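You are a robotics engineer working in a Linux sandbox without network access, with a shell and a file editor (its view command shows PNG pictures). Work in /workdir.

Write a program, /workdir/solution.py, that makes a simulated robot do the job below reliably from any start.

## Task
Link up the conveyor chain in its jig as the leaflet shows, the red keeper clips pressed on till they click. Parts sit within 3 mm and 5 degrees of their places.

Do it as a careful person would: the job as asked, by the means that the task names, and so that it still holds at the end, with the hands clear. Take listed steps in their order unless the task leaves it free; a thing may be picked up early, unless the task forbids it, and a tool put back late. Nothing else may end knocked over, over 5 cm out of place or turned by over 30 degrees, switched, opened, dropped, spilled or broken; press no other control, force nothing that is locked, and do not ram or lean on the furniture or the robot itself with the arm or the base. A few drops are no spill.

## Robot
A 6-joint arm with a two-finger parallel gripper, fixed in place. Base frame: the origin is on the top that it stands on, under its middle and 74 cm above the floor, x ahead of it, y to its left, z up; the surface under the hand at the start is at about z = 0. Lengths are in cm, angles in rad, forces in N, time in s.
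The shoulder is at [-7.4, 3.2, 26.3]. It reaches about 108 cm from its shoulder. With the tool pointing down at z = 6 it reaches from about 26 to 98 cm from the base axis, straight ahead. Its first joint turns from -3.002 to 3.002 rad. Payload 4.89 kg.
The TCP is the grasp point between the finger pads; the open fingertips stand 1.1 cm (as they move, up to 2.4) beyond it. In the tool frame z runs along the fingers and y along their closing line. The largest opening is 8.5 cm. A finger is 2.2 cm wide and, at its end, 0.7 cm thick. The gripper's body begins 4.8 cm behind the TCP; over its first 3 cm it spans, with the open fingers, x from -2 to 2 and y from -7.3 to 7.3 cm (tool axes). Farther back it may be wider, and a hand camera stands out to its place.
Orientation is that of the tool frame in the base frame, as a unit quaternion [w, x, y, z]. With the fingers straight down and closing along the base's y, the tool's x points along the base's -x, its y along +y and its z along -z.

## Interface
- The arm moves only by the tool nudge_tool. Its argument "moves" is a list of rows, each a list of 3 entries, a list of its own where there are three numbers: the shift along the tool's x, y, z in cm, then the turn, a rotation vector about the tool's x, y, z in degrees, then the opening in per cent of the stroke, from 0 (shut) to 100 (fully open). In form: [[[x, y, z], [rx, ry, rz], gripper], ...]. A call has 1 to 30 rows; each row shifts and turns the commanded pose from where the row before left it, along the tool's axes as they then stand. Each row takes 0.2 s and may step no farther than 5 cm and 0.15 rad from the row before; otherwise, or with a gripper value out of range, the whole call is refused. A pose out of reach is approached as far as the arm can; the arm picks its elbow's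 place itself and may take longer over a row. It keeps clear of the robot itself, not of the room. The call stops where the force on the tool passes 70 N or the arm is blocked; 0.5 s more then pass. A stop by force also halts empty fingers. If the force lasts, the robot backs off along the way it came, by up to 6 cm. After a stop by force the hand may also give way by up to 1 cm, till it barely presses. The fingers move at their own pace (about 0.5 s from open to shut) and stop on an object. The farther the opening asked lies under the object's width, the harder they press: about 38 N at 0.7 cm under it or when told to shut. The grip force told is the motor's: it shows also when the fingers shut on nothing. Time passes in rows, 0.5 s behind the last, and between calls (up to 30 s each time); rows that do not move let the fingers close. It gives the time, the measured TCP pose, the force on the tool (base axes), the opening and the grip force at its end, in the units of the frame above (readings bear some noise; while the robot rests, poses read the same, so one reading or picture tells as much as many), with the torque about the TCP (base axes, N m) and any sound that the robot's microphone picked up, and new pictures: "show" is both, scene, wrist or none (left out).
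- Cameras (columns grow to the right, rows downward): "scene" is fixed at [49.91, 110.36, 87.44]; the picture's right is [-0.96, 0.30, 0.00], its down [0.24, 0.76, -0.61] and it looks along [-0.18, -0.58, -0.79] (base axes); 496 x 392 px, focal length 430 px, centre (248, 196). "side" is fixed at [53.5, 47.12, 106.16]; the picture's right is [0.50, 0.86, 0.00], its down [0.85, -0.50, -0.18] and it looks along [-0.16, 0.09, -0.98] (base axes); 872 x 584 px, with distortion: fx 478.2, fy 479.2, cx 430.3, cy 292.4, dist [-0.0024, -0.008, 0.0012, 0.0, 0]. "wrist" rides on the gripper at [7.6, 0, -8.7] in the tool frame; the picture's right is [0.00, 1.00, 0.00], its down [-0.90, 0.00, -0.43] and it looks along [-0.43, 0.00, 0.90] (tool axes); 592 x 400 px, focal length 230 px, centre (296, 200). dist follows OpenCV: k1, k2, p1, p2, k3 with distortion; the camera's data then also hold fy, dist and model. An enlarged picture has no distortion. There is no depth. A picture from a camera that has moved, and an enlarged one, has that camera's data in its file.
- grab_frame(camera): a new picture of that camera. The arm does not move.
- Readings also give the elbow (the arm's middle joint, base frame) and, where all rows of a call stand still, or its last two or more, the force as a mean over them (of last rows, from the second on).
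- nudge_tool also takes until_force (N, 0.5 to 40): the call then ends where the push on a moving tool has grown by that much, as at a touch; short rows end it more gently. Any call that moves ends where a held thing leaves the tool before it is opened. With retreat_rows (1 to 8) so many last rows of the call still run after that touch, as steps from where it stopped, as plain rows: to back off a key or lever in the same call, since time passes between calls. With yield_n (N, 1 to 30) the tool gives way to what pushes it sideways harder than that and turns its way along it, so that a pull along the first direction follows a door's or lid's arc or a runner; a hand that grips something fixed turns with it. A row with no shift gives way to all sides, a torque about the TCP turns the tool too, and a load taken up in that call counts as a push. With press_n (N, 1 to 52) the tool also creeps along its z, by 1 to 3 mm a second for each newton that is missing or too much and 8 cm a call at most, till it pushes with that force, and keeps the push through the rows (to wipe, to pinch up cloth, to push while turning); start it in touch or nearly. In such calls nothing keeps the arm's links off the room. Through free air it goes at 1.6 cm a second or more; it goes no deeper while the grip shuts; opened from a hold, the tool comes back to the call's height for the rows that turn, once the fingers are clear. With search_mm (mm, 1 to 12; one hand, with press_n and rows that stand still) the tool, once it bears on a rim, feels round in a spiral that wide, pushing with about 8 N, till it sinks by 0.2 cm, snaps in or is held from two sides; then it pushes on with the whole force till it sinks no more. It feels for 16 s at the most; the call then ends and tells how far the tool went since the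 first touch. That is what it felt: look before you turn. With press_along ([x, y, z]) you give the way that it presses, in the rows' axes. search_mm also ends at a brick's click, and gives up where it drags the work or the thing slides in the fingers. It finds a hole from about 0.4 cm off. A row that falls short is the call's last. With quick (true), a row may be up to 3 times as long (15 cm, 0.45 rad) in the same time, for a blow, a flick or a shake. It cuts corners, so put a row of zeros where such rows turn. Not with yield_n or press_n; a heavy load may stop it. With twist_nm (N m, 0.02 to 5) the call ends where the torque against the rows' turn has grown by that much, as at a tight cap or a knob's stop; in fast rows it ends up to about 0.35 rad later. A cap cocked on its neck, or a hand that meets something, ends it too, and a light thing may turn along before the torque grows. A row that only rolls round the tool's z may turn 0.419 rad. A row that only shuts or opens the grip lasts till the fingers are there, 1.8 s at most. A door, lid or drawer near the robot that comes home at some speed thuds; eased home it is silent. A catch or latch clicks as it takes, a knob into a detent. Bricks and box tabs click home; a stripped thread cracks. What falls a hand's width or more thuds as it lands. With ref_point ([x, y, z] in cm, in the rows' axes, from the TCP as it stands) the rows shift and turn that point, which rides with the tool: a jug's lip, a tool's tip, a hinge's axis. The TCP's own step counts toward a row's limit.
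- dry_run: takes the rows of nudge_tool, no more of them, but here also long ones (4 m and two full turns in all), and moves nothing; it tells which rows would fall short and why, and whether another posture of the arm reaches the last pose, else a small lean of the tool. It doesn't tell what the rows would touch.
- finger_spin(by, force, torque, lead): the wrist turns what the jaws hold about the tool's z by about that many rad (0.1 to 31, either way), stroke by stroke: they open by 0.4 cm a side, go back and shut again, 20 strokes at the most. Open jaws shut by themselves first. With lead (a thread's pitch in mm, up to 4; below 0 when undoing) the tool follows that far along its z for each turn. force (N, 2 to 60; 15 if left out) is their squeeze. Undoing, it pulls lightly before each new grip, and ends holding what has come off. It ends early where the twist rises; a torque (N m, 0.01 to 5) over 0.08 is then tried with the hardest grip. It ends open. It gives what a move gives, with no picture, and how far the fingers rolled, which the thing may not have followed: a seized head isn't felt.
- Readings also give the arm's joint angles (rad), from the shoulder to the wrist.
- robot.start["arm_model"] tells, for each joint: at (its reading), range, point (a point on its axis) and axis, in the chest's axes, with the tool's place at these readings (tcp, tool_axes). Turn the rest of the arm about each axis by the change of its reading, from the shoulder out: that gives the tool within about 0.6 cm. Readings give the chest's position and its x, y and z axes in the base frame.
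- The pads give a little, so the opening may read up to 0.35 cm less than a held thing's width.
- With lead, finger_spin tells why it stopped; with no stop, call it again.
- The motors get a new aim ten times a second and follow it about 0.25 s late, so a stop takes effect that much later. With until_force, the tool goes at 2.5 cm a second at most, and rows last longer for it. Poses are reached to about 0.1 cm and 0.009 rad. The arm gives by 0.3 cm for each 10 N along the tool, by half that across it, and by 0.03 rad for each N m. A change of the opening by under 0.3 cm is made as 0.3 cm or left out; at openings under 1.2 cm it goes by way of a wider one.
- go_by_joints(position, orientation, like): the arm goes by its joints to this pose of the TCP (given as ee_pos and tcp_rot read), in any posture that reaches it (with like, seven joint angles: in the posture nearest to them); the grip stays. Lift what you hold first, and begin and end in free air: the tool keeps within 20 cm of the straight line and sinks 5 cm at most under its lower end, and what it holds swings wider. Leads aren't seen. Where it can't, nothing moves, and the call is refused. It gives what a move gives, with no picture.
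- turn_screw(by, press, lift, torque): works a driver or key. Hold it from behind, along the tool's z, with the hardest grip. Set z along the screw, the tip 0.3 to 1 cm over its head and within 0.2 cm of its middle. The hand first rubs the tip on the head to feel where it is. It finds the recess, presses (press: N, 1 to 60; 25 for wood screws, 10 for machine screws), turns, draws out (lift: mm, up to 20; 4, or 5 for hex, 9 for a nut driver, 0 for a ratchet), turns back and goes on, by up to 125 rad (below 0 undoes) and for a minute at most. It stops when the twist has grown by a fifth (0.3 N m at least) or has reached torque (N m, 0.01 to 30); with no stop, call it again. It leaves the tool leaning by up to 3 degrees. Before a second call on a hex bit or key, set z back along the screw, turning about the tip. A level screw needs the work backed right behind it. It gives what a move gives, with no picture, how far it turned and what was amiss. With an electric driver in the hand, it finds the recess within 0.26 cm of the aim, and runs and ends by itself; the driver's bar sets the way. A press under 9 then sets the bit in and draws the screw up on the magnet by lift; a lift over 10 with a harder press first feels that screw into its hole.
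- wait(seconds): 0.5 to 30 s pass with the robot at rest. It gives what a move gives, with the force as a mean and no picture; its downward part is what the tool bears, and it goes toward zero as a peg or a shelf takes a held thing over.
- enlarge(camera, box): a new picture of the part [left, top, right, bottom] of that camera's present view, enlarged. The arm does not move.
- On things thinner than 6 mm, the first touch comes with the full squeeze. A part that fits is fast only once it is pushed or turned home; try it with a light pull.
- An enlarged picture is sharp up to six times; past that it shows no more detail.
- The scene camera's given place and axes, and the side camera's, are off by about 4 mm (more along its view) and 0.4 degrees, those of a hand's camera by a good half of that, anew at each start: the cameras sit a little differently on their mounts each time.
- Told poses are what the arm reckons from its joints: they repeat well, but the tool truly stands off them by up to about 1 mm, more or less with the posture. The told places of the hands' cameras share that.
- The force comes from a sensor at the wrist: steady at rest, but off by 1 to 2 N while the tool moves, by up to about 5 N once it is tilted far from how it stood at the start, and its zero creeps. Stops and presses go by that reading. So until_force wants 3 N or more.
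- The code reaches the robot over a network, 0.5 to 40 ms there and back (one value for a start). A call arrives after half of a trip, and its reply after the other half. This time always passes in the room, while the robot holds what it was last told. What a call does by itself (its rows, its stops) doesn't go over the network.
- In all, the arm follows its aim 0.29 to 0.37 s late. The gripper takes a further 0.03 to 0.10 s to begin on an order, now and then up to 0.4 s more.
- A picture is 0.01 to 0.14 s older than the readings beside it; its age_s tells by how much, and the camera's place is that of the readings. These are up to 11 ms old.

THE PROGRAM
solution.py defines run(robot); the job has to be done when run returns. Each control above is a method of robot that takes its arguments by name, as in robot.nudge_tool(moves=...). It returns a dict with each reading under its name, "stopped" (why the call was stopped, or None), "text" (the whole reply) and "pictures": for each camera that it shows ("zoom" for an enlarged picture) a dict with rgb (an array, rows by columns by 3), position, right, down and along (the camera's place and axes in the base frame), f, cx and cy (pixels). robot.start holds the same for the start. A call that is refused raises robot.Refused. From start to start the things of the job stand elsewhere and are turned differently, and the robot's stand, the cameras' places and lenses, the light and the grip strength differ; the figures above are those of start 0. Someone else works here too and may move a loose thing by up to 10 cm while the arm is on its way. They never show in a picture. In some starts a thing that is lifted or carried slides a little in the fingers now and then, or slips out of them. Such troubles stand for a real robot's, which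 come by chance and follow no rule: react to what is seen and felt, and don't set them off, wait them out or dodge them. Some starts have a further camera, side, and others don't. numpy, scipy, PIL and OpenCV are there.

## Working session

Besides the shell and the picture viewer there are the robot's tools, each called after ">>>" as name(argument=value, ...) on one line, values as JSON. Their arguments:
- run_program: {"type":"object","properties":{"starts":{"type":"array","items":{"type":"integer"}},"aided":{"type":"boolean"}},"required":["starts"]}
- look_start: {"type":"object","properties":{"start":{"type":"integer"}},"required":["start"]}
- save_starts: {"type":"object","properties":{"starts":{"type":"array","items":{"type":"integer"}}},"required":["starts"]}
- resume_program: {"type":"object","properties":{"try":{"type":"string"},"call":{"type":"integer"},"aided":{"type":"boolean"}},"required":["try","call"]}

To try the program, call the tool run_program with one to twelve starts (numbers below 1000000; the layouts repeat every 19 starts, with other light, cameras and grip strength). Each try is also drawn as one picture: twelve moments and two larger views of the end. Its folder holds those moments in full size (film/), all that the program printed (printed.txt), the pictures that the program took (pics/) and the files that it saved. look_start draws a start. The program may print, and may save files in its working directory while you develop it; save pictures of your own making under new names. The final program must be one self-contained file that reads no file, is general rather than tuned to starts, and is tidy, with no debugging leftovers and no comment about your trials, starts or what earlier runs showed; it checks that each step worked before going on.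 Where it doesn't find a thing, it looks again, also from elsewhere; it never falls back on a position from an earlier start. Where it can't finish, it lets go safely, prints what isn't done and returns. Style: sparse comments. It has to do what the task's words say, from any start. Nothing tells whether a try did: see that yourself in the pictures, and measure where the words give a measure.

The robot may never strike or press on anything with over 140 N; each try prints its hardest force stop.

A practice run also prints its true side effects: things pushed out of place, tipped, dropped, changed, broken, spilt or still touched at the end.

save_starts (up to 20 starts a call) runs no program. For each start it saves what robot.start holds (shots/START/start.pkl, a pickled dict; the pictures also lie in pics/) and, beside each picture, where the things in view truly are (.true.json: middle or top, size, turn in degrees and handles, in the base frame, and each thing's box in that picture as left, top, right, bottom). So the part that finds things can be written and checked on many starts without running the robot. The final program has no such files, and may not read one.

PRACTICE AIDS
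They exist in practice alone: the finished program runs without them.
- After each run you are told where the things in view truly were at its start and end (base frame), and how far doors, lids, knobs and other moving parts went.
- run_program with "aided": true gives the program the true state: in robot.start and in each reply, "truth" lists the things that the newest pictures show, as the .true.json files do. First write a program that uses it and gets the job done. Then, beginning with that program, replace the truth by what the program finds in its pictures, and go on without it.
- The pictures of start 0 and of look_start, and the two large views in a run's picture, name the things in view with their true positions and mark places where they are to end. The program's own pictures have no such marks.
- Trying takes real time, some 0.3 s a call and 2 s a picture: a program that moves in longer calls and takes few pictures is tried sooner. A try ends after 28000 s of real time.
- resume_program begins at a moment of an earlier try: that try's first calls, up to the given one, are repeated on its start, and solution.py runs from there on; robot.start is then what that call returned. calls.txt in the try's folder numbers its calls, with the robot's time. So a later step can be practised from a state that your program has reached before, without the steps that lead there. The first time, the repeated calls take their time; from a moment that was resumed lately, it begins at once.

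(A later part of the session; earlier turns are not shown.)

View /workdir/tmp/a.png

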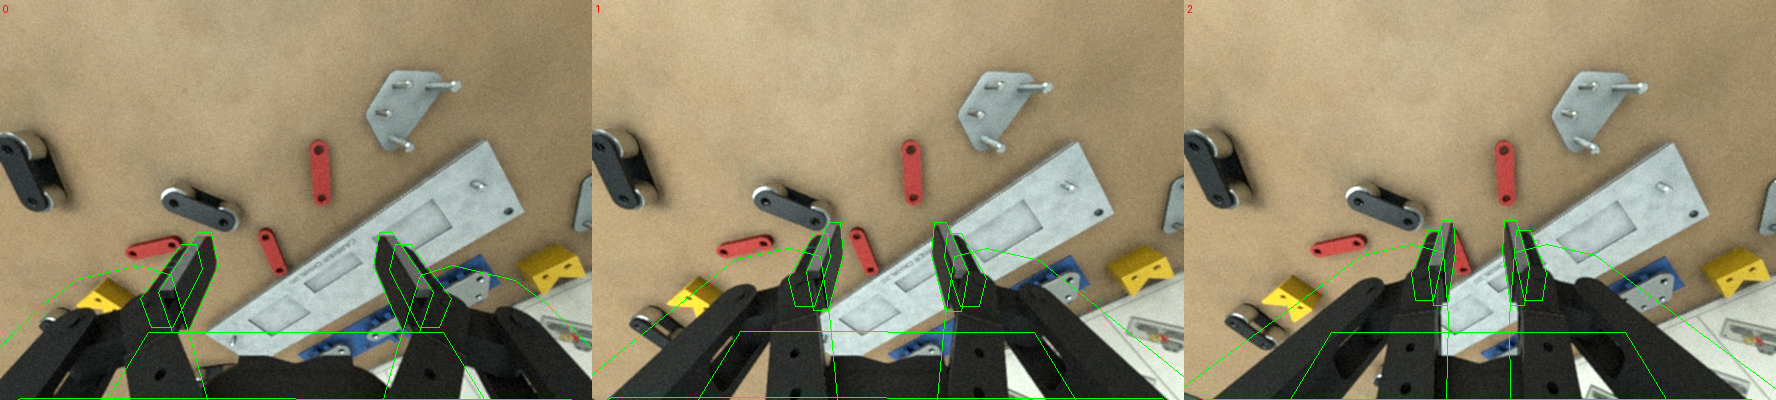

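```bash
cd /workdir && ls -la && ls src runs && wc -l src/*.py && cat src/a_geom.py
```

```text
total 76
drwxr-xr-x  8 agent agent 4096 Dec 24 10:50 .
drwxr-xr-x 22 root  root  4096 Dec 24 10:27 ..
-rw-r--r--  1 agent agent  729 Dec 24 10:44 dev.py
-rw-r--r--  1 agent agent 4355 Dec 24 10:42 fit2.py
-rw-r--r--  1 agent agent 3230 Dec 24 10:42 fitgeom.py
-rw-r--r--  1 agent agent 1585 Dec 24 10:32 lib0.py
-rw-r--r--  1 agent agent  530 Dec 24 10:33 mont.py
drwxr-xr-x  2 agent agent 4096 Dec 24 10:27 pics
drwxr-xr-x 10 agent agent 4096 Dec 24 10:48 runs
drwxr-xr-x 21 agent agent 4096 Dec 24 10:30 shots
-rw-r--r--  1 agent agent 1950 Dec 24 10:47 solution.py
drwxr-xr-x  2 agent agent 4096 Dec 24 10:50 src
drwxr-xr-x  3 agent agent 4096 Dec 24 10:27 start0
-rw-r--r--  1 agent agent 1552 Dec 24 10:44 t1.py
-rw-r--r--  1 agent agent  999 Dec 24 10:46 t2.py
-rw-r--r--  1 agent agent  784 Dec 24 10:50 t3.py
drwxr-xr-x  2 agent agent 4096 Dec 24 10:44 tmp
-rw-r--r--  1 agent agent  687 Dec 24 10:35 util.py
runs:
002_start3
003_start12
004_start12
005_start12
006_start12
007_start12
008_start12
009_start12

src:
a_geom.py
b_parts.py
c_pic.py
d_find.py
e_arm.py
  178 src/a_geom.py
  150 src/b_parts.py
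  188 src/c_pic.py
   46 src/d_find.py
  196 src/e_arm.py
  758 total
"""Links up the carrier chain in its jig, in the leaflet's order.

Lengths are in cm, angles in rad, forces in N. A pose is a 4 x 4 matrix.
The frames of the jig and of every part have x along the chain, y toward the
carriers and z up, with the origin on the chain's line, on the underside.
"""
from collections import namedtuple

import cv2
import numpy as np
from scipy import ndimage
from scipy.spatial import ConvexHull
from scipy.spatial.transform import Rotation

PITCH = 5.08
HALF = PITCH / 2
STUD = (1.2, 2.7)
JIG_TOP = 1.2
POCKET_FLOOR = 0.8
UP = np.array([0.0, 0.0, 1.0])


# ---------------------------------------------------------------- poses

def pose(x=0.0, y=0.0, z=0.0, yaw=0.0):
    T = np.eye(4)
    T[:2, :2] = [[np.cos(yaw), -np.sin(yaw)], [np.sin(yaw), np.cos(yaw)]]
    T[:3, 3] = x, y, z
    return T


def turned(rotvec, shift=(0, 0, 0)):
    T = np.eye(4)
    T[:3, :3] = Rotation.from_rotvec(rotvec).as_matrix()
    T[:3, 3] = shift
    return T


def inv(T):
    return np.linalg.inv(T)


def apply(T, points):
    return np.asarray(points, float) @ T[:3, :3].T + T[:3, 3]


def rotvec_of(T):
    return Rotation.from_matrix(T[:3, :3]).as_rotvec()


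def yaw_of(T):
    return np.arctan2(T[1, 0] - T[0, 1], T[0, 0] + T[1, 1])


def tilt_of(T):
    return np.arccos(np.clip(T[2, 2], -1, 1))


def wrap(angle, period=2 * np.pi):
    return (angle + period / 2) % period - period / 2


def norm(v):
    return np.linalg.norm(v, axis=-1)


def raised(T, dz):
    return pose(z=dz) @ T


# ---------------------------------------------------------------- shapes

def hull_of(circles, n=48):
    a = (np.arange(n) + 0.5) * 2 * np.pi / n
    unit = np.stack([np.cos(a), np.sin(a)], 1) / np.cos(np.pi / n) ** 0.5
    points = np.vstack([unit * r + (x, y) for x, y, r in circles])
    return points[ConvexHull(points).vertices]


def box(x0, x1, y0, y1):
    return np.array([(x0, y0), (x1, y0), (x1, y1), (x0, y1)], float)


def prism(polygon, z0, z1):
    """A convex solid as the rows (normal, offset) of its faces."""
    polygon = np.asarray(polygon, float)
    polygon = polygon[::2] if len(polygon) > 30 else polygon
    side = ConvexHull(polygon).equations
    return np.vstack([np.insert(side, 2, 0.0, 1), [0, 0, 1, -z1], [0, 0, -1, z0]])


def hidden(points, eye, solids, skin=0.03):
    """Which points have a solid between them and the eye."""
    out = np.zeros(len(points), bool)
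    ray = eye - points
    for faces in solids:
        height = points @ faces[:, :3].T + faces[:, 3] + skin
        rate = ray @ faces[:, :3].T + 1e-12
        t = -height / rate
        enter = np.where(rate < 0, t, 0).max(1)
        leave = np.where(rate > 0, t, 1).min(1)
        out |= np.maximum(enter, 0) < np.minimum(leave, 1)
    return out


def moved(solids, T):
    return [faces @ inv(T) for faces in solids]


class Shape:
    """The edges of a thing, and the solids that may hide them."""

    def __init__(self, step=0.12):
        self.step = step
        self.points, self.tangents, self.probes = np.zeros((3, 0, 3))
        self.solids, self.rounds = [], []
        self.corners = np.zeros((0, 3))

    def edge(self, path, closed=True, seen_at=None):
        path = np.asarray(path, float)
        if closed:
            path = np.vstack([path, path[:1]])
        run = np.r_[0, np.cumsum(norm(np.diff(path, axis=0)))]
        n = max(2, int(round(run[-1] / self.step)))
        s = (np.arange(n) + 0.5) * run[-1] / n
        i = np.searchsorted(run, s) - 1
        tangents = (path[i + 1] - path[i]) / (run[i + 1] - run[i])[:, None]
        points = path[i] + tangents * (s - run[i])[:, None]
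        probes = points.copy()
        if seen_at is not None:
            probes[:, 2] = seen_at
        self.points = np.vstack([self.points, points])
        self.tangents = np.vstack([self.tangents, tangents])
        self.probes = np.vstack([self.probes, probes])

    def loop(self, polygon, z, seen_at=None):
        self.edge(np.c_[polygon, np.full(len(polygon), z)], seen_at=seen_at)

    def solid(self, polygon, z0, z1):
        self.solids.append(prism(polygon, z0, z1))
        for z in z0, z1:
            self.corners = np.vstack([self.corners, np.c_[polygon, np.full(len(polygon), z)]])

    def slab(self, polygon, z0, z1):
        self.solid(polygon, z0, z1)
        self.loop(polygon, z0)
        self.loop(polygon, z1)

    def hole(self, x, y, bore, mouth, height):
        for z, inward in (height, -0.12), (0.0, 0.12):
            self.loop(hull_of([(x, y, mouth)]), z)
            self.loop(hull_of([(x, y, bore)]), z + inward, seen_at=z)

    def cylinder(self, x, y, r, z0, z1):
        self.solid(hull_of([(x, y, r)], 24), z0, z1)
        self.rounds.append((x, y, r, z0, z1))

    def pin(self, x, y, r, z0, z1, chamfer):
        self.cylinder(x, y, r, z0, z1 - chamfer)
        self.loop(hull_of([(x, y, r)]), z1 - chamfer)
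        self.loop(hull_of([(x, y, r - chamfer)]), z1)

    def view(self, eye, blockers=()):
        """Edge points and their tangents as seen from the eye, all in the shape's frame."""
        points, tangents, probes = [self.points], [self.tangents], [self.probes]
        for x, y, r, z0, z1 in self.rounds:
            d = eye[:2] - (x, y)
            if norm(d) > 2 * r:
                zs = np.arange(z0 + self.step, z1 - self.step / 2, self.step)
                for side in -1, 1:
                    a = np.arctan2(d[1], d[0]) + side * np.arccos(r / norm(d))
                    line = np.c_[np.tile((x + r * np.cos(a), y + r * np.sin(a)), (len(zs), 1)), zs]
                    points.append(line)
                    probes.append(line)
                    tangents.append(np.tile(UP, (len(zs), 1)))
        points, tangents, probes = map(np.vstack, (points, tangents, probes))
        seen = ~hidden(probes, eye, list(self.solids) + list(blockers))
        return points[seen], tangents[seen]
```

```bash
cd /workdir && cat src/b_parts.py
```

```text
def plate_outline(wide, r=1.145):
    ears = [(x * 1.6, 2.9, 0.695) for x in (-1, 1)] if wide else []
    return hull_of([(-HALF, 0, r), (HALF, 0, r)] + ears)


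def pin_link(wide):
    shape = Shape()
    shape.slab(plate_outline(wide), 0, 0.4)
    for x in -1, 1:
        shape.pin(x * HALF, 0, 0.395, 0.4, 4.22, 0.12)
        if wide:
            shape.pin(x * STUD[0], STUD[1], 0.3, 0.4, 3.32, 0.12)
    return shape


def side_plate(wide):
    shape = Shape()
    shape.slab(plate_outline(wide), 0, 0.4)
    for x in -1, 1:
        shape.hole(x * HALF, 0, 0.427, 0.49, 0.4)
        if wide:
            shape.hole(x * STUD[0], STUD[1], 0.335, 0.4, 0.4)
    return shape


def roller_link():
    shape = Shape()
    shape.slab(plate_outline(False), 0, 0.4)
    shape.slab(plate_outline(False), 2.0, 2.4)
    for x in -HALF, HALF:
        shape.hole(x, 0, 0.438, 0.516, 2.4)
        shape.cylinder(x, 0, 1.43, 0.46, 1.94)
        for z in 0.46, 1.94:
            shape.loop(hull_of([(x, 0, 1.43)]), z)
    return shape


def vee_carrier():
    shape = Shape()
    outline = np.array([(-2.4, 1.7), (2.4, 1.7), (2.4, 5.69), (2, 5.69), (0, 3.7),
                        (-2, 5.69), (-2.4, 5.69)])
    shape.loop(outline, 0)
    shape.loop(outline, 2.4)
    shape.solid(box(-2.4, 2.4, 1.7, 3.7), 0, 2.4)
    for x in -1, 1:
        shape.solid(np.array([(0, 3.6), (2.4, 3.6), (2.4, 5.69), (2, 5.69), (0, 3.7)]) * (x, 1), 0, 2.4)
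        shape.hole(x * STUD[0], STUD[1], 0.326, 0.434, 2.4)
    for x, y in outline:
        shape.edge([(x, y, 0), (x, y, 2.4)], closed=False)
    return shape


def keeper_clip():
    shape = Shape()
    shape.slab(plate_outline(False, 0.885), 0, 0.9)
    for x in -HALF, HALF:
        shape.hole(x, 0, 0.413, 0.515, 0.9)
    return shape


JIG_OUTLINE = box(-20.51, 20.51, -3.21, 6.84)
RACK_OUTLINE = box(-15, 15, 10.5, 17)


def jig_shape():
    shape = Shape(0.2)
    shape.solid(JIG_OUTLINE, 0, JIG_TOP)
    shape.loop(JIG_OUTLINE, JIG_TOP)
    for x, far in (-2 * PITCH, 3.667), (0, 1.217), (2 * PITCH, 3.667):
        shape.loop(box(x - 3.764, x + 3.764, -1.217, far), JIG_TOP)
    for x in -1, 1:
        shape.pin(x * 3.5 * PITCH, 0, 0.395, JIG_TOP, 2.6, 0.1)
        shape.loop(hull_of([(x * 19.2, 5.52, 0.45)]), 1.32)
    return shape


JIG = jig_shape()


def leaflet_shape():
    """The leaning board; the origin is the middle of its lower edge."""
    shape = Shape(0.5)
    face = turned([np.radians(60), 0, 0], (0, 0.1, 0.5))
    shape.edge(apply(face, np.c_[box(-21, 21, 0, 30), np.zeros(4)]))
    for x in -10.1, 0, 10.1:
        shape.edge(apply(face, [(x, 0.75, 0), (x, 27, 0)]), closed=False)
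    for v in 13.9, 27:
        shape.edge(apply(face, [(-20.2, v, 0), (20.2, v, 0)]), closed=False)
    return shape


def hull_solid(points):
    return np.unique(np.round(ConvexHull(points).equations, 4), axis=0)


LEAFLET = leaflet_shape()
LEAFLET_SOLID = hull_solid([(x, y, z) for x in (-21, 21) for y, z in
                            ((0, 0), (0, 0.5), (15.1, 26.6), (15.8, 26.6), (19.4, 0))])
STAND_SOLIDS = [prism(box(-12.5, 15.3, -21.3, 13.4), 6, 10.2), prism(hull_of([(6, 0, 9.5)], 12), 0, 6),
                prism(hull_of([(6, 0, 7.8)], 12), 10, 33), prism(hull_of([(-9, -16, 4.5)], 8), 10, 90)]
RACK_SOLIDS = [prism(RACK_OUTLINE, 0, 0.3)] + [
    prism(box(x + dx - 0.38, x + dx + 0.38, 10.75, 16.8), 0, 1.2)
    for x in (-10.5, 0, 10.5) for dx in (-0.98, 0.98)]

# A grip: the hand's place and turn on the part, the width between the pads, the height of the
# fingertips over the underside, and its cost. Parts are only fitted in grips that cost under 1.
Grip = namedtuple("Grip", "x y yaw width height cost")
Kind = namedtuple("Kind", "name shape colour symmetric thickness centre grips")
ACROSS, LENGTHWISE = 0.0, np.pi / 2


def pin_grips():
    by_one_pin = [Grip(x, 0, a, 0.8, 0.9, 2.0) for x in (-HALF, HALF)
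                  for a in np.radians(np.arange(0, 180, 15))]
    return [Grip(0, 0, LENGTHWISE, 5.87, 0.9, 0)] + by_one_pin


def shifted_grips(y, width, height, reach):
    return [Grip(x, y, ACROSS, width, height, 0.5 * abs(x)) for x in np.linspace(-reach, reach, 5)]


WIDE_LINK = Kind("wide pin link", pin_link(True), "grey", False, 0.4, 1.2, pin_grips())
NARROW_LINK = Kind("narrow pin link", pin_link(False), "grey", True, 0.4, 0, pin_grips())
ROLLER = Kind("roller link", roller_link(), "black", True, 2.4, 0,
              shifted_grips(0, 2.29, 0.2, 0.3) + [Grip(0, 0, LENGTHWISE, 7.94, 0.5, 3.0)]
              + [Grip(x, 0, a, 2.86, 0.3, 2.0) for x in (-HALF, HALF)
                 for a in np.radians([-45, -30, -15, 0, 15, 30, 45])])
CARRIER = Kind("vee carrier", vee_carrier(), "yellow", False, 2.4, 3.4,
               [Grip(0, y, LENGTHWISE, 4.8, 0.5, abs(y - 3.5)) for y in (3.5, 3.0, 4.2)]
               + [Grip(x, 3.7, ACROSS, 4.0, 0.5, 2.0) for x in (-1.8, 1.8)])
WIDE_PLATE = Kind("wide side plate", side_plate(True), "grey", False, 0.4, 1.2,
                  shifted_grips(1.225, 4.74, 0.05, 0.5) + [Grip(0, 0, LENGTHWISE, 7.37, 0.05, 3.0)])
NARROW_PLATE = Kind("narrow side plate", side_plate(False), "grey", True, 0.4, 0,
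                    shifted_grips(0, 2.29, 0.05, 1.0) + [Grip(0, 0, LENGTHWISE, 7.37, 0.05, 3.0)])
CLIP = Kind("keeper clip", keeper_clip(), "red", True, 0.9, 0,
            shifted_grips(0, 1.77, 0.2, 0.8) + [Grip(0, 0, LENGTHWISE, 6.85, 0.15, 3.0)]
            + [Grip(x, 0, ACROSS, 1.77, z, 1.5 + z) for x in (-2.4, -1.6, 0, 1.6, 2.4) for z in (0.2, 0.45)])
KINDS = [WIDE_LINK, NARROW_LINK, ROLLER, CARRIER, WIDE_PLATE, NARROW_PLATE, CLIP]

# The leaflet's steps 2 to 6: part, place along the chain in pitches, height of its underside,
# and the height of the pins or the rim that it has to pass.
Step = namedtuple("Step", "kind pitches seat entry")
STEPS = (
    [Step(NARROW_LINK if n == 0 else WIDE_LINK, n, POCKET_FLOOR, JIG_TOP) for n in (0, -2, 2)]
    + [Step(ROLLER, n, 1.2, 5.02) for n in (-1, 1, -3, 3)]
    + [Step(CARRIER, n, 1.2, 4.12) for n in (-2, 2)]
    + [Step(NARROW_PLATE if n == 0 else WIDE_PLATE, n, 3.6, 5.02) for n in (0, -2, 2)]
    + [Step(CLIP, n, 4.0, 5.02) for n in (0, -2, 2)])
```

```bash
cd /workdir && cat src/c_pic.py src/d_find.py
```

```text
# ---------------------------------------------------------------- pictures

class Picture:
    def __init__(self, data, correction=None, blockers=()):
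        self.rgb = np.asarray(data["rgb"], np.float32)
        self.told = np.eye(4)
        u, _, vt = np.linalg.svd(np.array([data["right"], data["down"], data["along"]], float).T)
        self.told[:3, :3] = u @ vt
        self.told[:3, 3] = data["position"]
        self.T = self.told if correction is None else self.told @ correction
        self.f = np.array([data["f"], data.get("fy") or data["f"]], float)
        self.centre = np.array([data["cx"], data["cy"]], float) - 0.5
        self.dist = np.array(data["dist"], float) if data.get("dist") is not None else None
        self.size = np.array(self.rgb.shape[1::-1])
        self.blockers = list(blockers)
        self.fields = {}

    @property
    def eye(self):
        return self.T[:3, 3]

    def pixels(self, local):
        q = local[..., :2] / np.maximum(local[..., 2:], 1e-3)
        if self.dist is not None:
            r2 = np.minimum((q * q).sum(-1, keepdims=True), 2.0)
            q = q * (1 + self.dist[0] * r2 + self.dist[1] * r2 ** 2)
        return q * self.f + self.centre

    def project(self, points):
        return self.pixels(apply(inv(self.T), points))

    def inside(self, uv, margin=2):
        return ((uv >= margin) & (uv <= self.size - 1 - margin)).all(-1)

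    def scale(self, point):
        """Pixels to the cm at a point."""
        return self.f[0] / max(apply(inv(self.T), point)[2], 1.0)

    def tensor(self, sigma):
        """Colour gradient products (xx, xy, yy), in units of the grain."""
        sigma = round(float(np.clip(sigma, 0.7, 8)), 1)
        if sigma not in self.fields:
            smooth = cv2.GaussianBlur(np.log(self.rgb + 25), (0, 0), sigma)
            gx = cv2.Sobel(smooth, cv2.CV_32F, 1, 0, scale=0.125)
            gy = cv2.Sobel(smooth, cv2.CV_32F, 0, 1, scale=0.125)
            J = np.dstack([(gx * gx).sum(2), (gx * gy).sum(2), (gy * gy).sum(2)])
            grain = np.percentile((J[..., 0] + J[..., 2])[::3, ::3], 40)
            self.fields[sigma] = J / (grain + (0.008 / sigma) ** 2)
        return self.fields[sigma]

    def edges_of(self, shape, T):
        back = inv(T)
        points, tangents = shape.view(apply(back, self.eye), moved(self.blockers, back))
        uv = self.project(apply(T, points))
        along = self.project(apply(T, points + 0.01 * tangents)) - uv
        normals = along[:, ::-1] * (1, -1) / (norm(along)[:, None] + 1e-12)
        keep = self.inside(uv) & (norm(along) > 0.003 * self.scale(T[:3, 3]))
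        return points[keep], uv[keep], normals[keep]


def sample(image, uv):
    flat = np.asarray(uv, np.float32).reshape(-1, 2)
    flat = np.vstack([flat, np.zeros((-len(flat) % 512 or 512, 2), np.float32)])
    out = cv2.remap(image, flat.reshape(-1, 512, 2), None, cv2.INTER_LINEAR,
                    borderMode=cv2.BORDER_CONSTANT)
    n = np.size(uv) // 2
    return out.reshape((-1,) + image.shape[2:])[:n].reshape(np.shape(uv)[:-1] + image.shape[2:])


def crossings(picture, uv, normals, reach, sigma):
    """Edges that cross the normals: their offsets and how clear they are (0 to 1)."""
    steps = np.arange(-np.ceil(reach) - 1, np.ceil(reach) + 1.5, 0.5)
    J = sample(picture.tensor(sigma), uv[:, None] + steps[:, None] * normals[:, None])
    nx, ny = normals[:, :1], normals[:, 1:]
    power = J[..., 0] * nx * nx + 2 * J[..., 1] * nx * ny + J[..., 2] * ny * ny
    clear = np.clip(power / (J[..., 0] + J[..., 2] + 1e-6), 0, 1) ** 4 * power / (power + 6)
    g = ndimage.gaussian_filter1d(np.sqrt(np.maximum(power, 0)), 1.0, axis=1)
    a, b, c = g[:, :-2], g[:, 1:-1], g[:, 2:]
    peak = (b > a) & (b >= c)
    offset = steps[1:-1] + 0.25 * np.where(peak, (a - c) / np.minimum(a - 2 * b + c, -1e-9), 0)
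    return offset, clear[:, 1:-1] * peak


def match(offset, clear, width):
    """For each normal the likeliest offset of its edge, and a weight."""
    w = clear * np.exp(-0.5 * (offset / width) ** 2)
    total = w.sum(1)
    return (w * offset).sum(1) / (total + 1e-9), total / (total + 0.2)


def stepped(T, step):
    """T shifted by step[:3] and turned about its origin by step[3:], in base axes."""
    out = turned(step[3:]) @ T
    out[:3, 3] = T[:3, 3] + step[:3]
    return out


def support(picture, shape, T):
    """The share of the shape's visible edges that the picture shows, and their length."""
    _, uv, normals = picture.edges_of(shape, T)
    if len(uv) < 8:
        return 0.0, 0.0
    width = max(0.8, 0.025 * picture.scale(T[:3, 3]))
    offset, clear = crossings(picture, uv, normals, 2.5 * width, fine_sigma(picture, T))
    share = (clear * np.exp(-0.5 * (offset / width) ** 2)).max(1).mean()
    return float(share), len(uv) * shape.step


def fine_sigma(picture, T):
    return np.clip(0.025 * picture.scale(T[:3, 3]), 0.8, 1.5)


def refine(pictures, shape, T, freedom, slack=0.2):
    """Fits the pose to the edges. freedom: how far each of its six values may stray."""
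    freedom = np.asarray(freedom, float)
    free = np.flatnonzero(freedom)
    strayed = np.zeros(6)
    for reach in np.r_[np.geomspace(slack, 0.02, 9), 0.02, 0.02]:
        H = np.diag(1 / freedom[free] ** 2)
        g = -H @ strayed[free]
        for picture in pictures:
            points, uv, normals = picture.edges_of(shape, T)
            if len(uv) < 8:
                continue
            scale = picture.scale(T[:3, 3])
            width = max(0.7, reach * scale)
            offset, weight = match(
                *crossings(picture, uv, normals, 2.5 * width, fine_sigma(picture, T)), width)
            A = np.stack([((picture.project(apply(stepped(T, d), points)) - uv) * normals).sum(1)
                          for d in 1e-3 * np.eye(6)[free]], 1) * 1e3
            weight = weight / (3 * width) ** 2
            H += A.T @ (A * weight[:, None])
            g += A.T @ (weight * offset)
        step = np.zeros(6)
        step[free] = np.linalg.solve(H, g)
        strayed += step
        T = stepped(T, step)
    return T


def direction_field(picture, sigma):
    J = picture.tensor(max(0.8, 0.6 * sigma))
    total = J[..., 0] + J[..., 2] + 8
    field = np.dstack([(J[..., 0] - J[..., 2]) / total, 2 * J[..., 1] / total])
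    return cv2.GaussianBlur(field, (0, 0), max(0.5, 0.5 * sigma))


def scan(picture, shape, poses, shifts, spacing):
    """Edge agreement for each pose (rows) under each level shift (columns)."""
    field = direction_field(picture, 0.5 * spacing * picture.scale(poses[0][:3, 3]))
    scores = np.zeros((len(poses), len(shifts)))
    local_shifts = (np.c_[shifts, np.zeros(len(shifts))] @ picture.T[:3, :3]).astype(np.float32)
    for i, T in enumerate(poses):
        points, _, normals = picture.edges_of(shape, T)
        if len(points) < 8:
            continue
        some = slice(None, None, max(1, len(points) // 110))
        local = apply(inv(picture.T) @ T, points[some]).astype(np.float32)
        nx, ny = normals[some].T
        got = sample(field, picture.pixels(local + local_shifts[:, None]))
        scores[i] = (got[..., 0] @ (nx * nx - ny * ny) + got[..., 1] @ (2 * nx * ny)) / len(nx)
    return scores


def disc(radius, spacing):
    line = np.arange(-round(radius / spacing), round(radius / spacing) + 1) * spacing
    grid = np.stack(np.meshgrid(line, line), -1).reshape(-1, 2)
    return grid[norm(grid) <= radius + spacing / 2]


def locate(picture, shape, T, radius, swing, freedom, spacing=0.16, tries=3):
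    """The best fit within a radius and a yaw swing of T, and its support."""
    yaws = np.linspace(-swing, swing, 2 * int(np.ceil(swing * 3 / spacing / 1.3)) + 1)
    poses = [stepped(T, np.r_[0, 0, 0, 0, 0, a]) for a in yaws]
    shifts = disc(radius, spacing)
    scores = scan(picture, shape, poses, shifts, spacing)
    best = (T, 0.0)
    for _ in range(tries):
        i, j = np.unravel_index(scores.argmax(), scores.shape)
        if scores[i, j] <= 0:
            break
        fit = refine([picture], shape, pose(*shifts[j]) @ poses[i], freedom, 0.6 * spacing)
        best = max(best, (fit, support(picture, shape, fit)[0]), key=lambda b: b[1])
        near = np.outer(abs(yaws - yaws[i]) < spacing, norm(shifts - shifts[j]) < 1.5 * spacing)
        scores[near] = 0
    return best


# ---------------------------------------------------------------- finding things

def chroma(rgb):
    """Log ratios red/green and blue/green, and log brightness."""
    log = np.log(np.asarray(rgb, np.float32) + 6)
    return np.stack([log[..., 0] - log[..., 1], log[..., 2] - log[..., 1], log.mean(-1)], -1)


def plan_view(picture, frame, xs, ys, z):
    """The picture laid on a level plane, and where it covers that plane."""
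    grid = np.stack(np.meshgrid(xs, ys, [z]), -1)[:, :, 0]
    uv = picture.project(apply(frame, grid))
    return sample(picture.rgb, uv), picture.inside(uv)


def guess_jig(pictures):
    """Rough poses of the jig, best first: a grey bar on the brown top, beside the blue rack."""
    cell = 0.7
    xs, ys = np.arange(-70, 125, cell), np.arange(-125, 125, cell)
    maps = np.zeros((len(ys), len(xs), 3), np.float32)
    for picture in pictures:
        rgb, seen = plan_view(picture, np.eye(4), xs, ys, 1.0)
        red, blue, _ = np.moveaxis(chroma(rgb), -1, 0)
        warm = red - blue
        maps += np.dstack([abs(warm) < 0.25, (warm < -0.5) & (blue > 0.15), warm > 0.3]) * seen[..., None]
    u = np.stack(np.meshgrid(*[np.arange(-45, 46) * cell] * 2), -1)
    found = []
    for yaw in np.radians(np.arange(0, 360, 5)):
        x, y = np.moveaxis(u @ pose(yaw=yaw)[:2, :2], -1, 0)
        jig = (abs(x) < 20) & (abs(y - 1.8) < 4.6)
        rack = (abs(x) < 15) & (abs(y - 13.75) < 3.2)
        around = (abs(x) < 24) & (y > -7) & (y < 10) & ~((abs(x) < 21) & (abs(y - 1.8) < 5.4))
        grey, blue, brown = (np.maximum(cv2.filter2D(maps[..., i], -1, m / m.sum()), 0)
                             for i, m in enumerate((jig, rack, around)))
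        score = grey * brown * np.sqrt(blue)
        row, column = np.unravel_index(score.argmax(), score.shape)
        found.append((score[row, column], pose(xs[column], ys[row], 0, yaw)))
    found.sort(key=lambda f: -f[0])
    guesses = []
    for score, T in found:
        if score > 0.04 and all(norm(T[:2, 3] - G[:2, 3]) > 8 or abs(wrap(yaw_of(T) - yaw_of(G))) > 0.5
                                for G in guesses):
            guesses.append(T)
    return guesses[:3]
```

```bash
cd /workdir && cat src/e_arm.py dev.py mont.py
```

```text
# ---------------------------------------------------------------- the arm
# The hand's frame is the tool's turned upright: z from the fingertips toward the wrist,
# y along the closing line, the camera on its -x side.

FLIP = np.diag([-1.0, 1.0, -1.0, 1.0])
STROKE = 8.55


def tip_depth(width):
    """How far the fingertips stand beyond the TCP."""
    return np.interp(width, [0, 1.3, 2.3, 3.43, 4.73, 6.0, 6.8, 7.72, 8.52],
                     [2.39, 2.44, 2.43, 2.34, 2.17, 1.91, 1.7, 1.39, 1.11])


def hand_hulls(width):
    """The corners of the hand's convex pieces."""
    y, z = width / 2, -tip_depth(width)
    hulls = []
    for side in -1, 1:
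        for profile, half in (
                ([(y, z), (y + 0.66, z), (y, z + 3.8), (y + 0.66, z + 3.8)], 1.1),
                ([(y + 0.6, z + 0.6), (y + 1.35, z + 0.6), (y + 0.6, z + 3.8), (y + 1.4, z + 3.8)], 0.8),
                ([(y, z + 3.8), (y + 1.4, z + 3.3), (y + 3.1, z + 4), (y + 3.2, z + 5),
                  (7, 7.5), (6.8, 10), (0.7, 8)], 1.9)):
            hulls.append([(x, side * a, b) for a, b in profile for x in (-half, half)])
    for xs, half, zs in (((-2, 2), 3.8, (4.8, 8)), ((-3.8, 3.8), 3.8, (7, 19)),
                         ((3.8, 5.5), 1.8, (8.5, 14.5)), ((-10, -6.2), 1.5, (7.8, 12))):
        hulls.append([(x, side * half, b) for x in xs for side in (-1, 1) for b in zs])
    return [np.array(h, float) for h in hulls]


def hand_points(width, spacing):
    points = []
    for corners in hand_hulls(width):
        step = spacing * (1 if corners[:, 2].min() < 1 else 3)
        for i, a in enumerate(corners):
            for b in corners[:i]:
                points.append(np.linspace(a, b, int(norm(b - a) / step) + 2))
    points = np.vstack(points)
    _, first = np.unique(np.round(points / (0.7 * spacing)), axis=0, return_index=True)
    return np.vstack([points[first]] + hand_hulls(width))


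def gaps(points, solids):
    """A lower bound on each point's distance from the solids."""
    out = np.full(points.shape[:-1], np.inf)
    for faces in solids:
        out = np.minimum(out, (points @ faces[:, :3].T + faces[:, 3]).max(-1))
    return out


def euler_of(H):
    return np.r_[H[:3, 3], Rotation.from_matrix(H[:3, :3]).as_euler("ZYX")]


def from_euler(values):
    values = np.asarray(values, float)
    H = np.tile(np.eye(4), values.shape[:-1] + (1, 1))
    H[..., :3, :3] = Rotation.from_euler("ZYX", values[..., 3:]).as_matrix()
    H[..., :3, 3] = values[..., :3]
    return H


def between(a, b, step=3.5):
    """Euler poses after a up to b, close enough together for one row each."""
    n = max(1, int(np.ceil(max(norm(b[:3] - a[:3]) / step, abs(b[3:] - a[3:]).sum() / 0.135))))
    return np.linspace(a, b, n + 1)[1:]


def line(A, B, step=3.5):
    a, b = euler_of(A), euler_of(B)
    b[3:] = a[3:] + wrap(b[3:] - a[3:])
    return list(from_euler(between(a, b, step)))


class Stuck(Exception):
    """Something went wrong that another attempt may mend."""


class Arm:
    def __init__(self, robot):
        self.robot = robot
        self.now = robot.start
        self.axis = np.array(robot.start["arm_model"]["point"][0]) + robot.start["chest position"]
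        self.aim = self.hand
        self.doubt = 0.05 ** 2
        self.opening = self.width
        self.correction = np.eye(4)
        self.mount = inv(self.hand) @ Picture(robot.start["pictures"]["wrist"]).told
        self.lens = Picture(robot.start["pictures"]["wrist"])

    @property
    def hand(self):
        w, x, y, z = self.now["tcp_rot"]
        return turned(Rotation.from_quat([x, y, z, w]).as_rotvec(), self.now["ee_pos"]) @ FLIP

    @property
    def width(self):
        return self.now["width"]

    def posture(self, H):
        """For hand poses: the margin of reach, the last joint's angle, and points in the wrist."""
        up = H[..., :3, 2]
        wrist = H[..., :3, 3] + 24.2 * up
        d = wrist - self.axis
        first = np.arctan2(d[..., 1], d[..., 0]) - np.arcsin(13.35 / np.maximum(norm(d[..., :2]), 13.4))
        left = np.stack([-np.sin(first), np.cos(first), 0 * first], -1)
        ahead = np.cross(left, up)
        ahead /= norm(ahead)[..., None]
        bend = wrist - 10 * ahead
        span = norm(bend - 13.35 * left - self.axis)
        x = H[..., :3, 0]
        roll = -np.arctan2((x * np.cross(up, ahead)).sum(-1), (x * ahead).sum(-1))
        margin = np.minimum(np.minimum(span - 17, 80.6 - span), norm(d[..., :2]) - 22)
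        bodies = np.stack([wrist - 4 * up, wrist, bend, bend - 7 * left, bend - 14 * left], -2)
        return margin, roll, bodies

    def rows(self, poses):
        rows, before = [], self.aim @ FLIP
        for H in poses:
            step = inv(before) @ H @ FLIP
            rows.append([step[:3, 3].tolist(), np.degrees(rotvec_of(step)).tolist(),
                         float(np.clip(100 * self.opening / STROKE, 0, 100))])
            before = H @ FLIP
        return rows

    def can_follow(self, poses):
        some = list(poses)[::-int(np.ceil(len(poses) / 28))][::-1]
        try:
            return "fall short" not in self.robot.dry_run(moves=self.rows(some))["text"]
        except self.robot.Refused:
            return False

    def follow(self, poses, touching=False, **options):
        """Runs one row for each pose. Returns why it stopped early, or None."""
        for i in range(0, len(poses), 30):
            part = poses[i:i + 30]
            begin = self.aim
            self.now = self.robot.nudge_tool(moves=self.rows(part), **options)
            stopped = self.now["stopped"]
            dbg_call(self, part, options)  #DBG
            if stopped and "row's line" in stopped:
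                path = np.array([begin] + list(part))
                fine = np.linspace(path[:-1], path[1:], 30).reshape(-1, 4, 4)
                self.aim = turned(rotvec_of(min(path, key=lambda H: norm(H[:3, 3] - self.hand[:3, 3]))),
                                  min(fine[:, :3, 3], key=lambda p: norm(p - self.hand[:3, 3])))
                self.doubt += 0.05 ** 2
            elif stopped or "press_n" in options:
                self.aim, self.doubt = self.hand, 0.05 ** 2
            else:
                self.aim = part[-1].copy()
                self.doubt += (0.003 * norm(self.aim[:3, 3] - begin[:3, 3])) ** 2 + 0.005 ** 2
                if not touching:
                    self.settle()
            if stopped:
                return stopped
        return None

    def settle(self):
        """In free air the measured pose tells where the commanded one lies."""
        error = self.hand[:3, 3] - self.aim[:3, 3]
        gain = 1.0 if norm(error) > 0.25 else self.doubt / (self.doubt + 0.035 ** 2)
        self.doubt *= 1 - gain
        twist = rotvec_of(self.hand @ inv(self.aim))
        self.aim = stepped(self.aim, np.r_[gain * error, (1.0 if norm(twist) > 0.02 else 0.08) * twist])

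    def move(self, H, step=3.5):
        stopped = self.follow(line(self.aim, H, step) + [H])
        if stopped:
            raise Stuck(stopped)

    def feel(self, H, force, step=0.15):
        """Moves toward H till the push grows by the force. Returns whether it did."""
        stopped = self.follow(line(self.aim, H, step), touching=True, until_force=force)
        if stopped and "as much as was asked" not in stopped:
            raise Stuck(stopped)
        return bool(stopped)

    def set_opening(self, width):
        self.opening = min(width, STROKE)
        return self.follow([self.aim] * 3, touching=True)

    def look(self, points=None, zoom=1.0):
        """A picture from the hand camera; with points, enlarged to just hold them."""
        size = self.lens.size
        corner, span = np.zeros(2), size.astype(float)
        if points is not None:
            uv = self.lens.pixels(apply(inv(self.hand @ self.mount @ self.correction), points))
            low, high = np.clip(uv.min(0), 0, size), np.clip(uv.max(0), 0, size)
            span = size * np.clip(((high - low) / size).max() / zoom, 1 / 6, 1)
            corner = np.clip((low + high - span) / 2, 0, size - span)
        reply = self.robot.enlarge(camera="wrist", box=np.r_[corner, corner + span].tolist())
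        solids = moved([hull_solid(h) for h in hand_hulls(self.width)[:-1]], self.hand)
        return Picture(reply["pictures"]["zoom"], self.correction, solids)
import glob,pickle,json,sys,time
for f in sorted(glob.glob('/workdir/src/[a-z]_*.py')): exec(compile(open(f).read(),f,'exec'))
from mont import mont
np.set_printoptions(precision=3,suppress=True,linewidth=200)
def draw(pic,items,gain=1.3,up=1):
    im=np.clip(pic.rgb*gain,0,255).astype(np.uint8).copy()
    if up>1: im=cv2.resize(im,None,fx=up,fy=up,interpolation=cv2.INTER_CUBIC)
    for sh,T,col in items:
        _,uv,n=pic.edges_of(sh,T)
        for u,v in (uv+.5)*up-.5: im[int(round(v)),int(round(u))]=col
    return im
def things(s):
    th={}
    for f in glob.glob(f'/workdir/shots/{s}/pics/*.true.json'):
        for t in json.load(open(f))['things']: th[(t['name'],tuple(t['centre']))]=t
    return list(th.values())
import sys,pickle,numpy as np
from PIL import Image,ImageDraw
def mont(ims,names,fn,n=3,gain=None):
    w=max(i.shape[1] for i in ims);h=max(i.shape[0] for i in ims)
    W=Image.new('RGB',(w*min(n,len(ims)),h*((len(ims)+n-1)//n)))
    for i,(a,nm) in enumerate(zip(ims,names)):
        if a.ndim==2: a=np.dstack([a]*3)
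        if gain: a=np.clip(a.astype(float)*gain,0,255)
        im=Image.fromarray(a.astype(np.uint8)); ImageDraw.Draw(im).text((3,3),str(nm),fill=(255,0,0))
        W.paste(im,((i%n)*w,(i//n)*h))
    W.save(fn)
```

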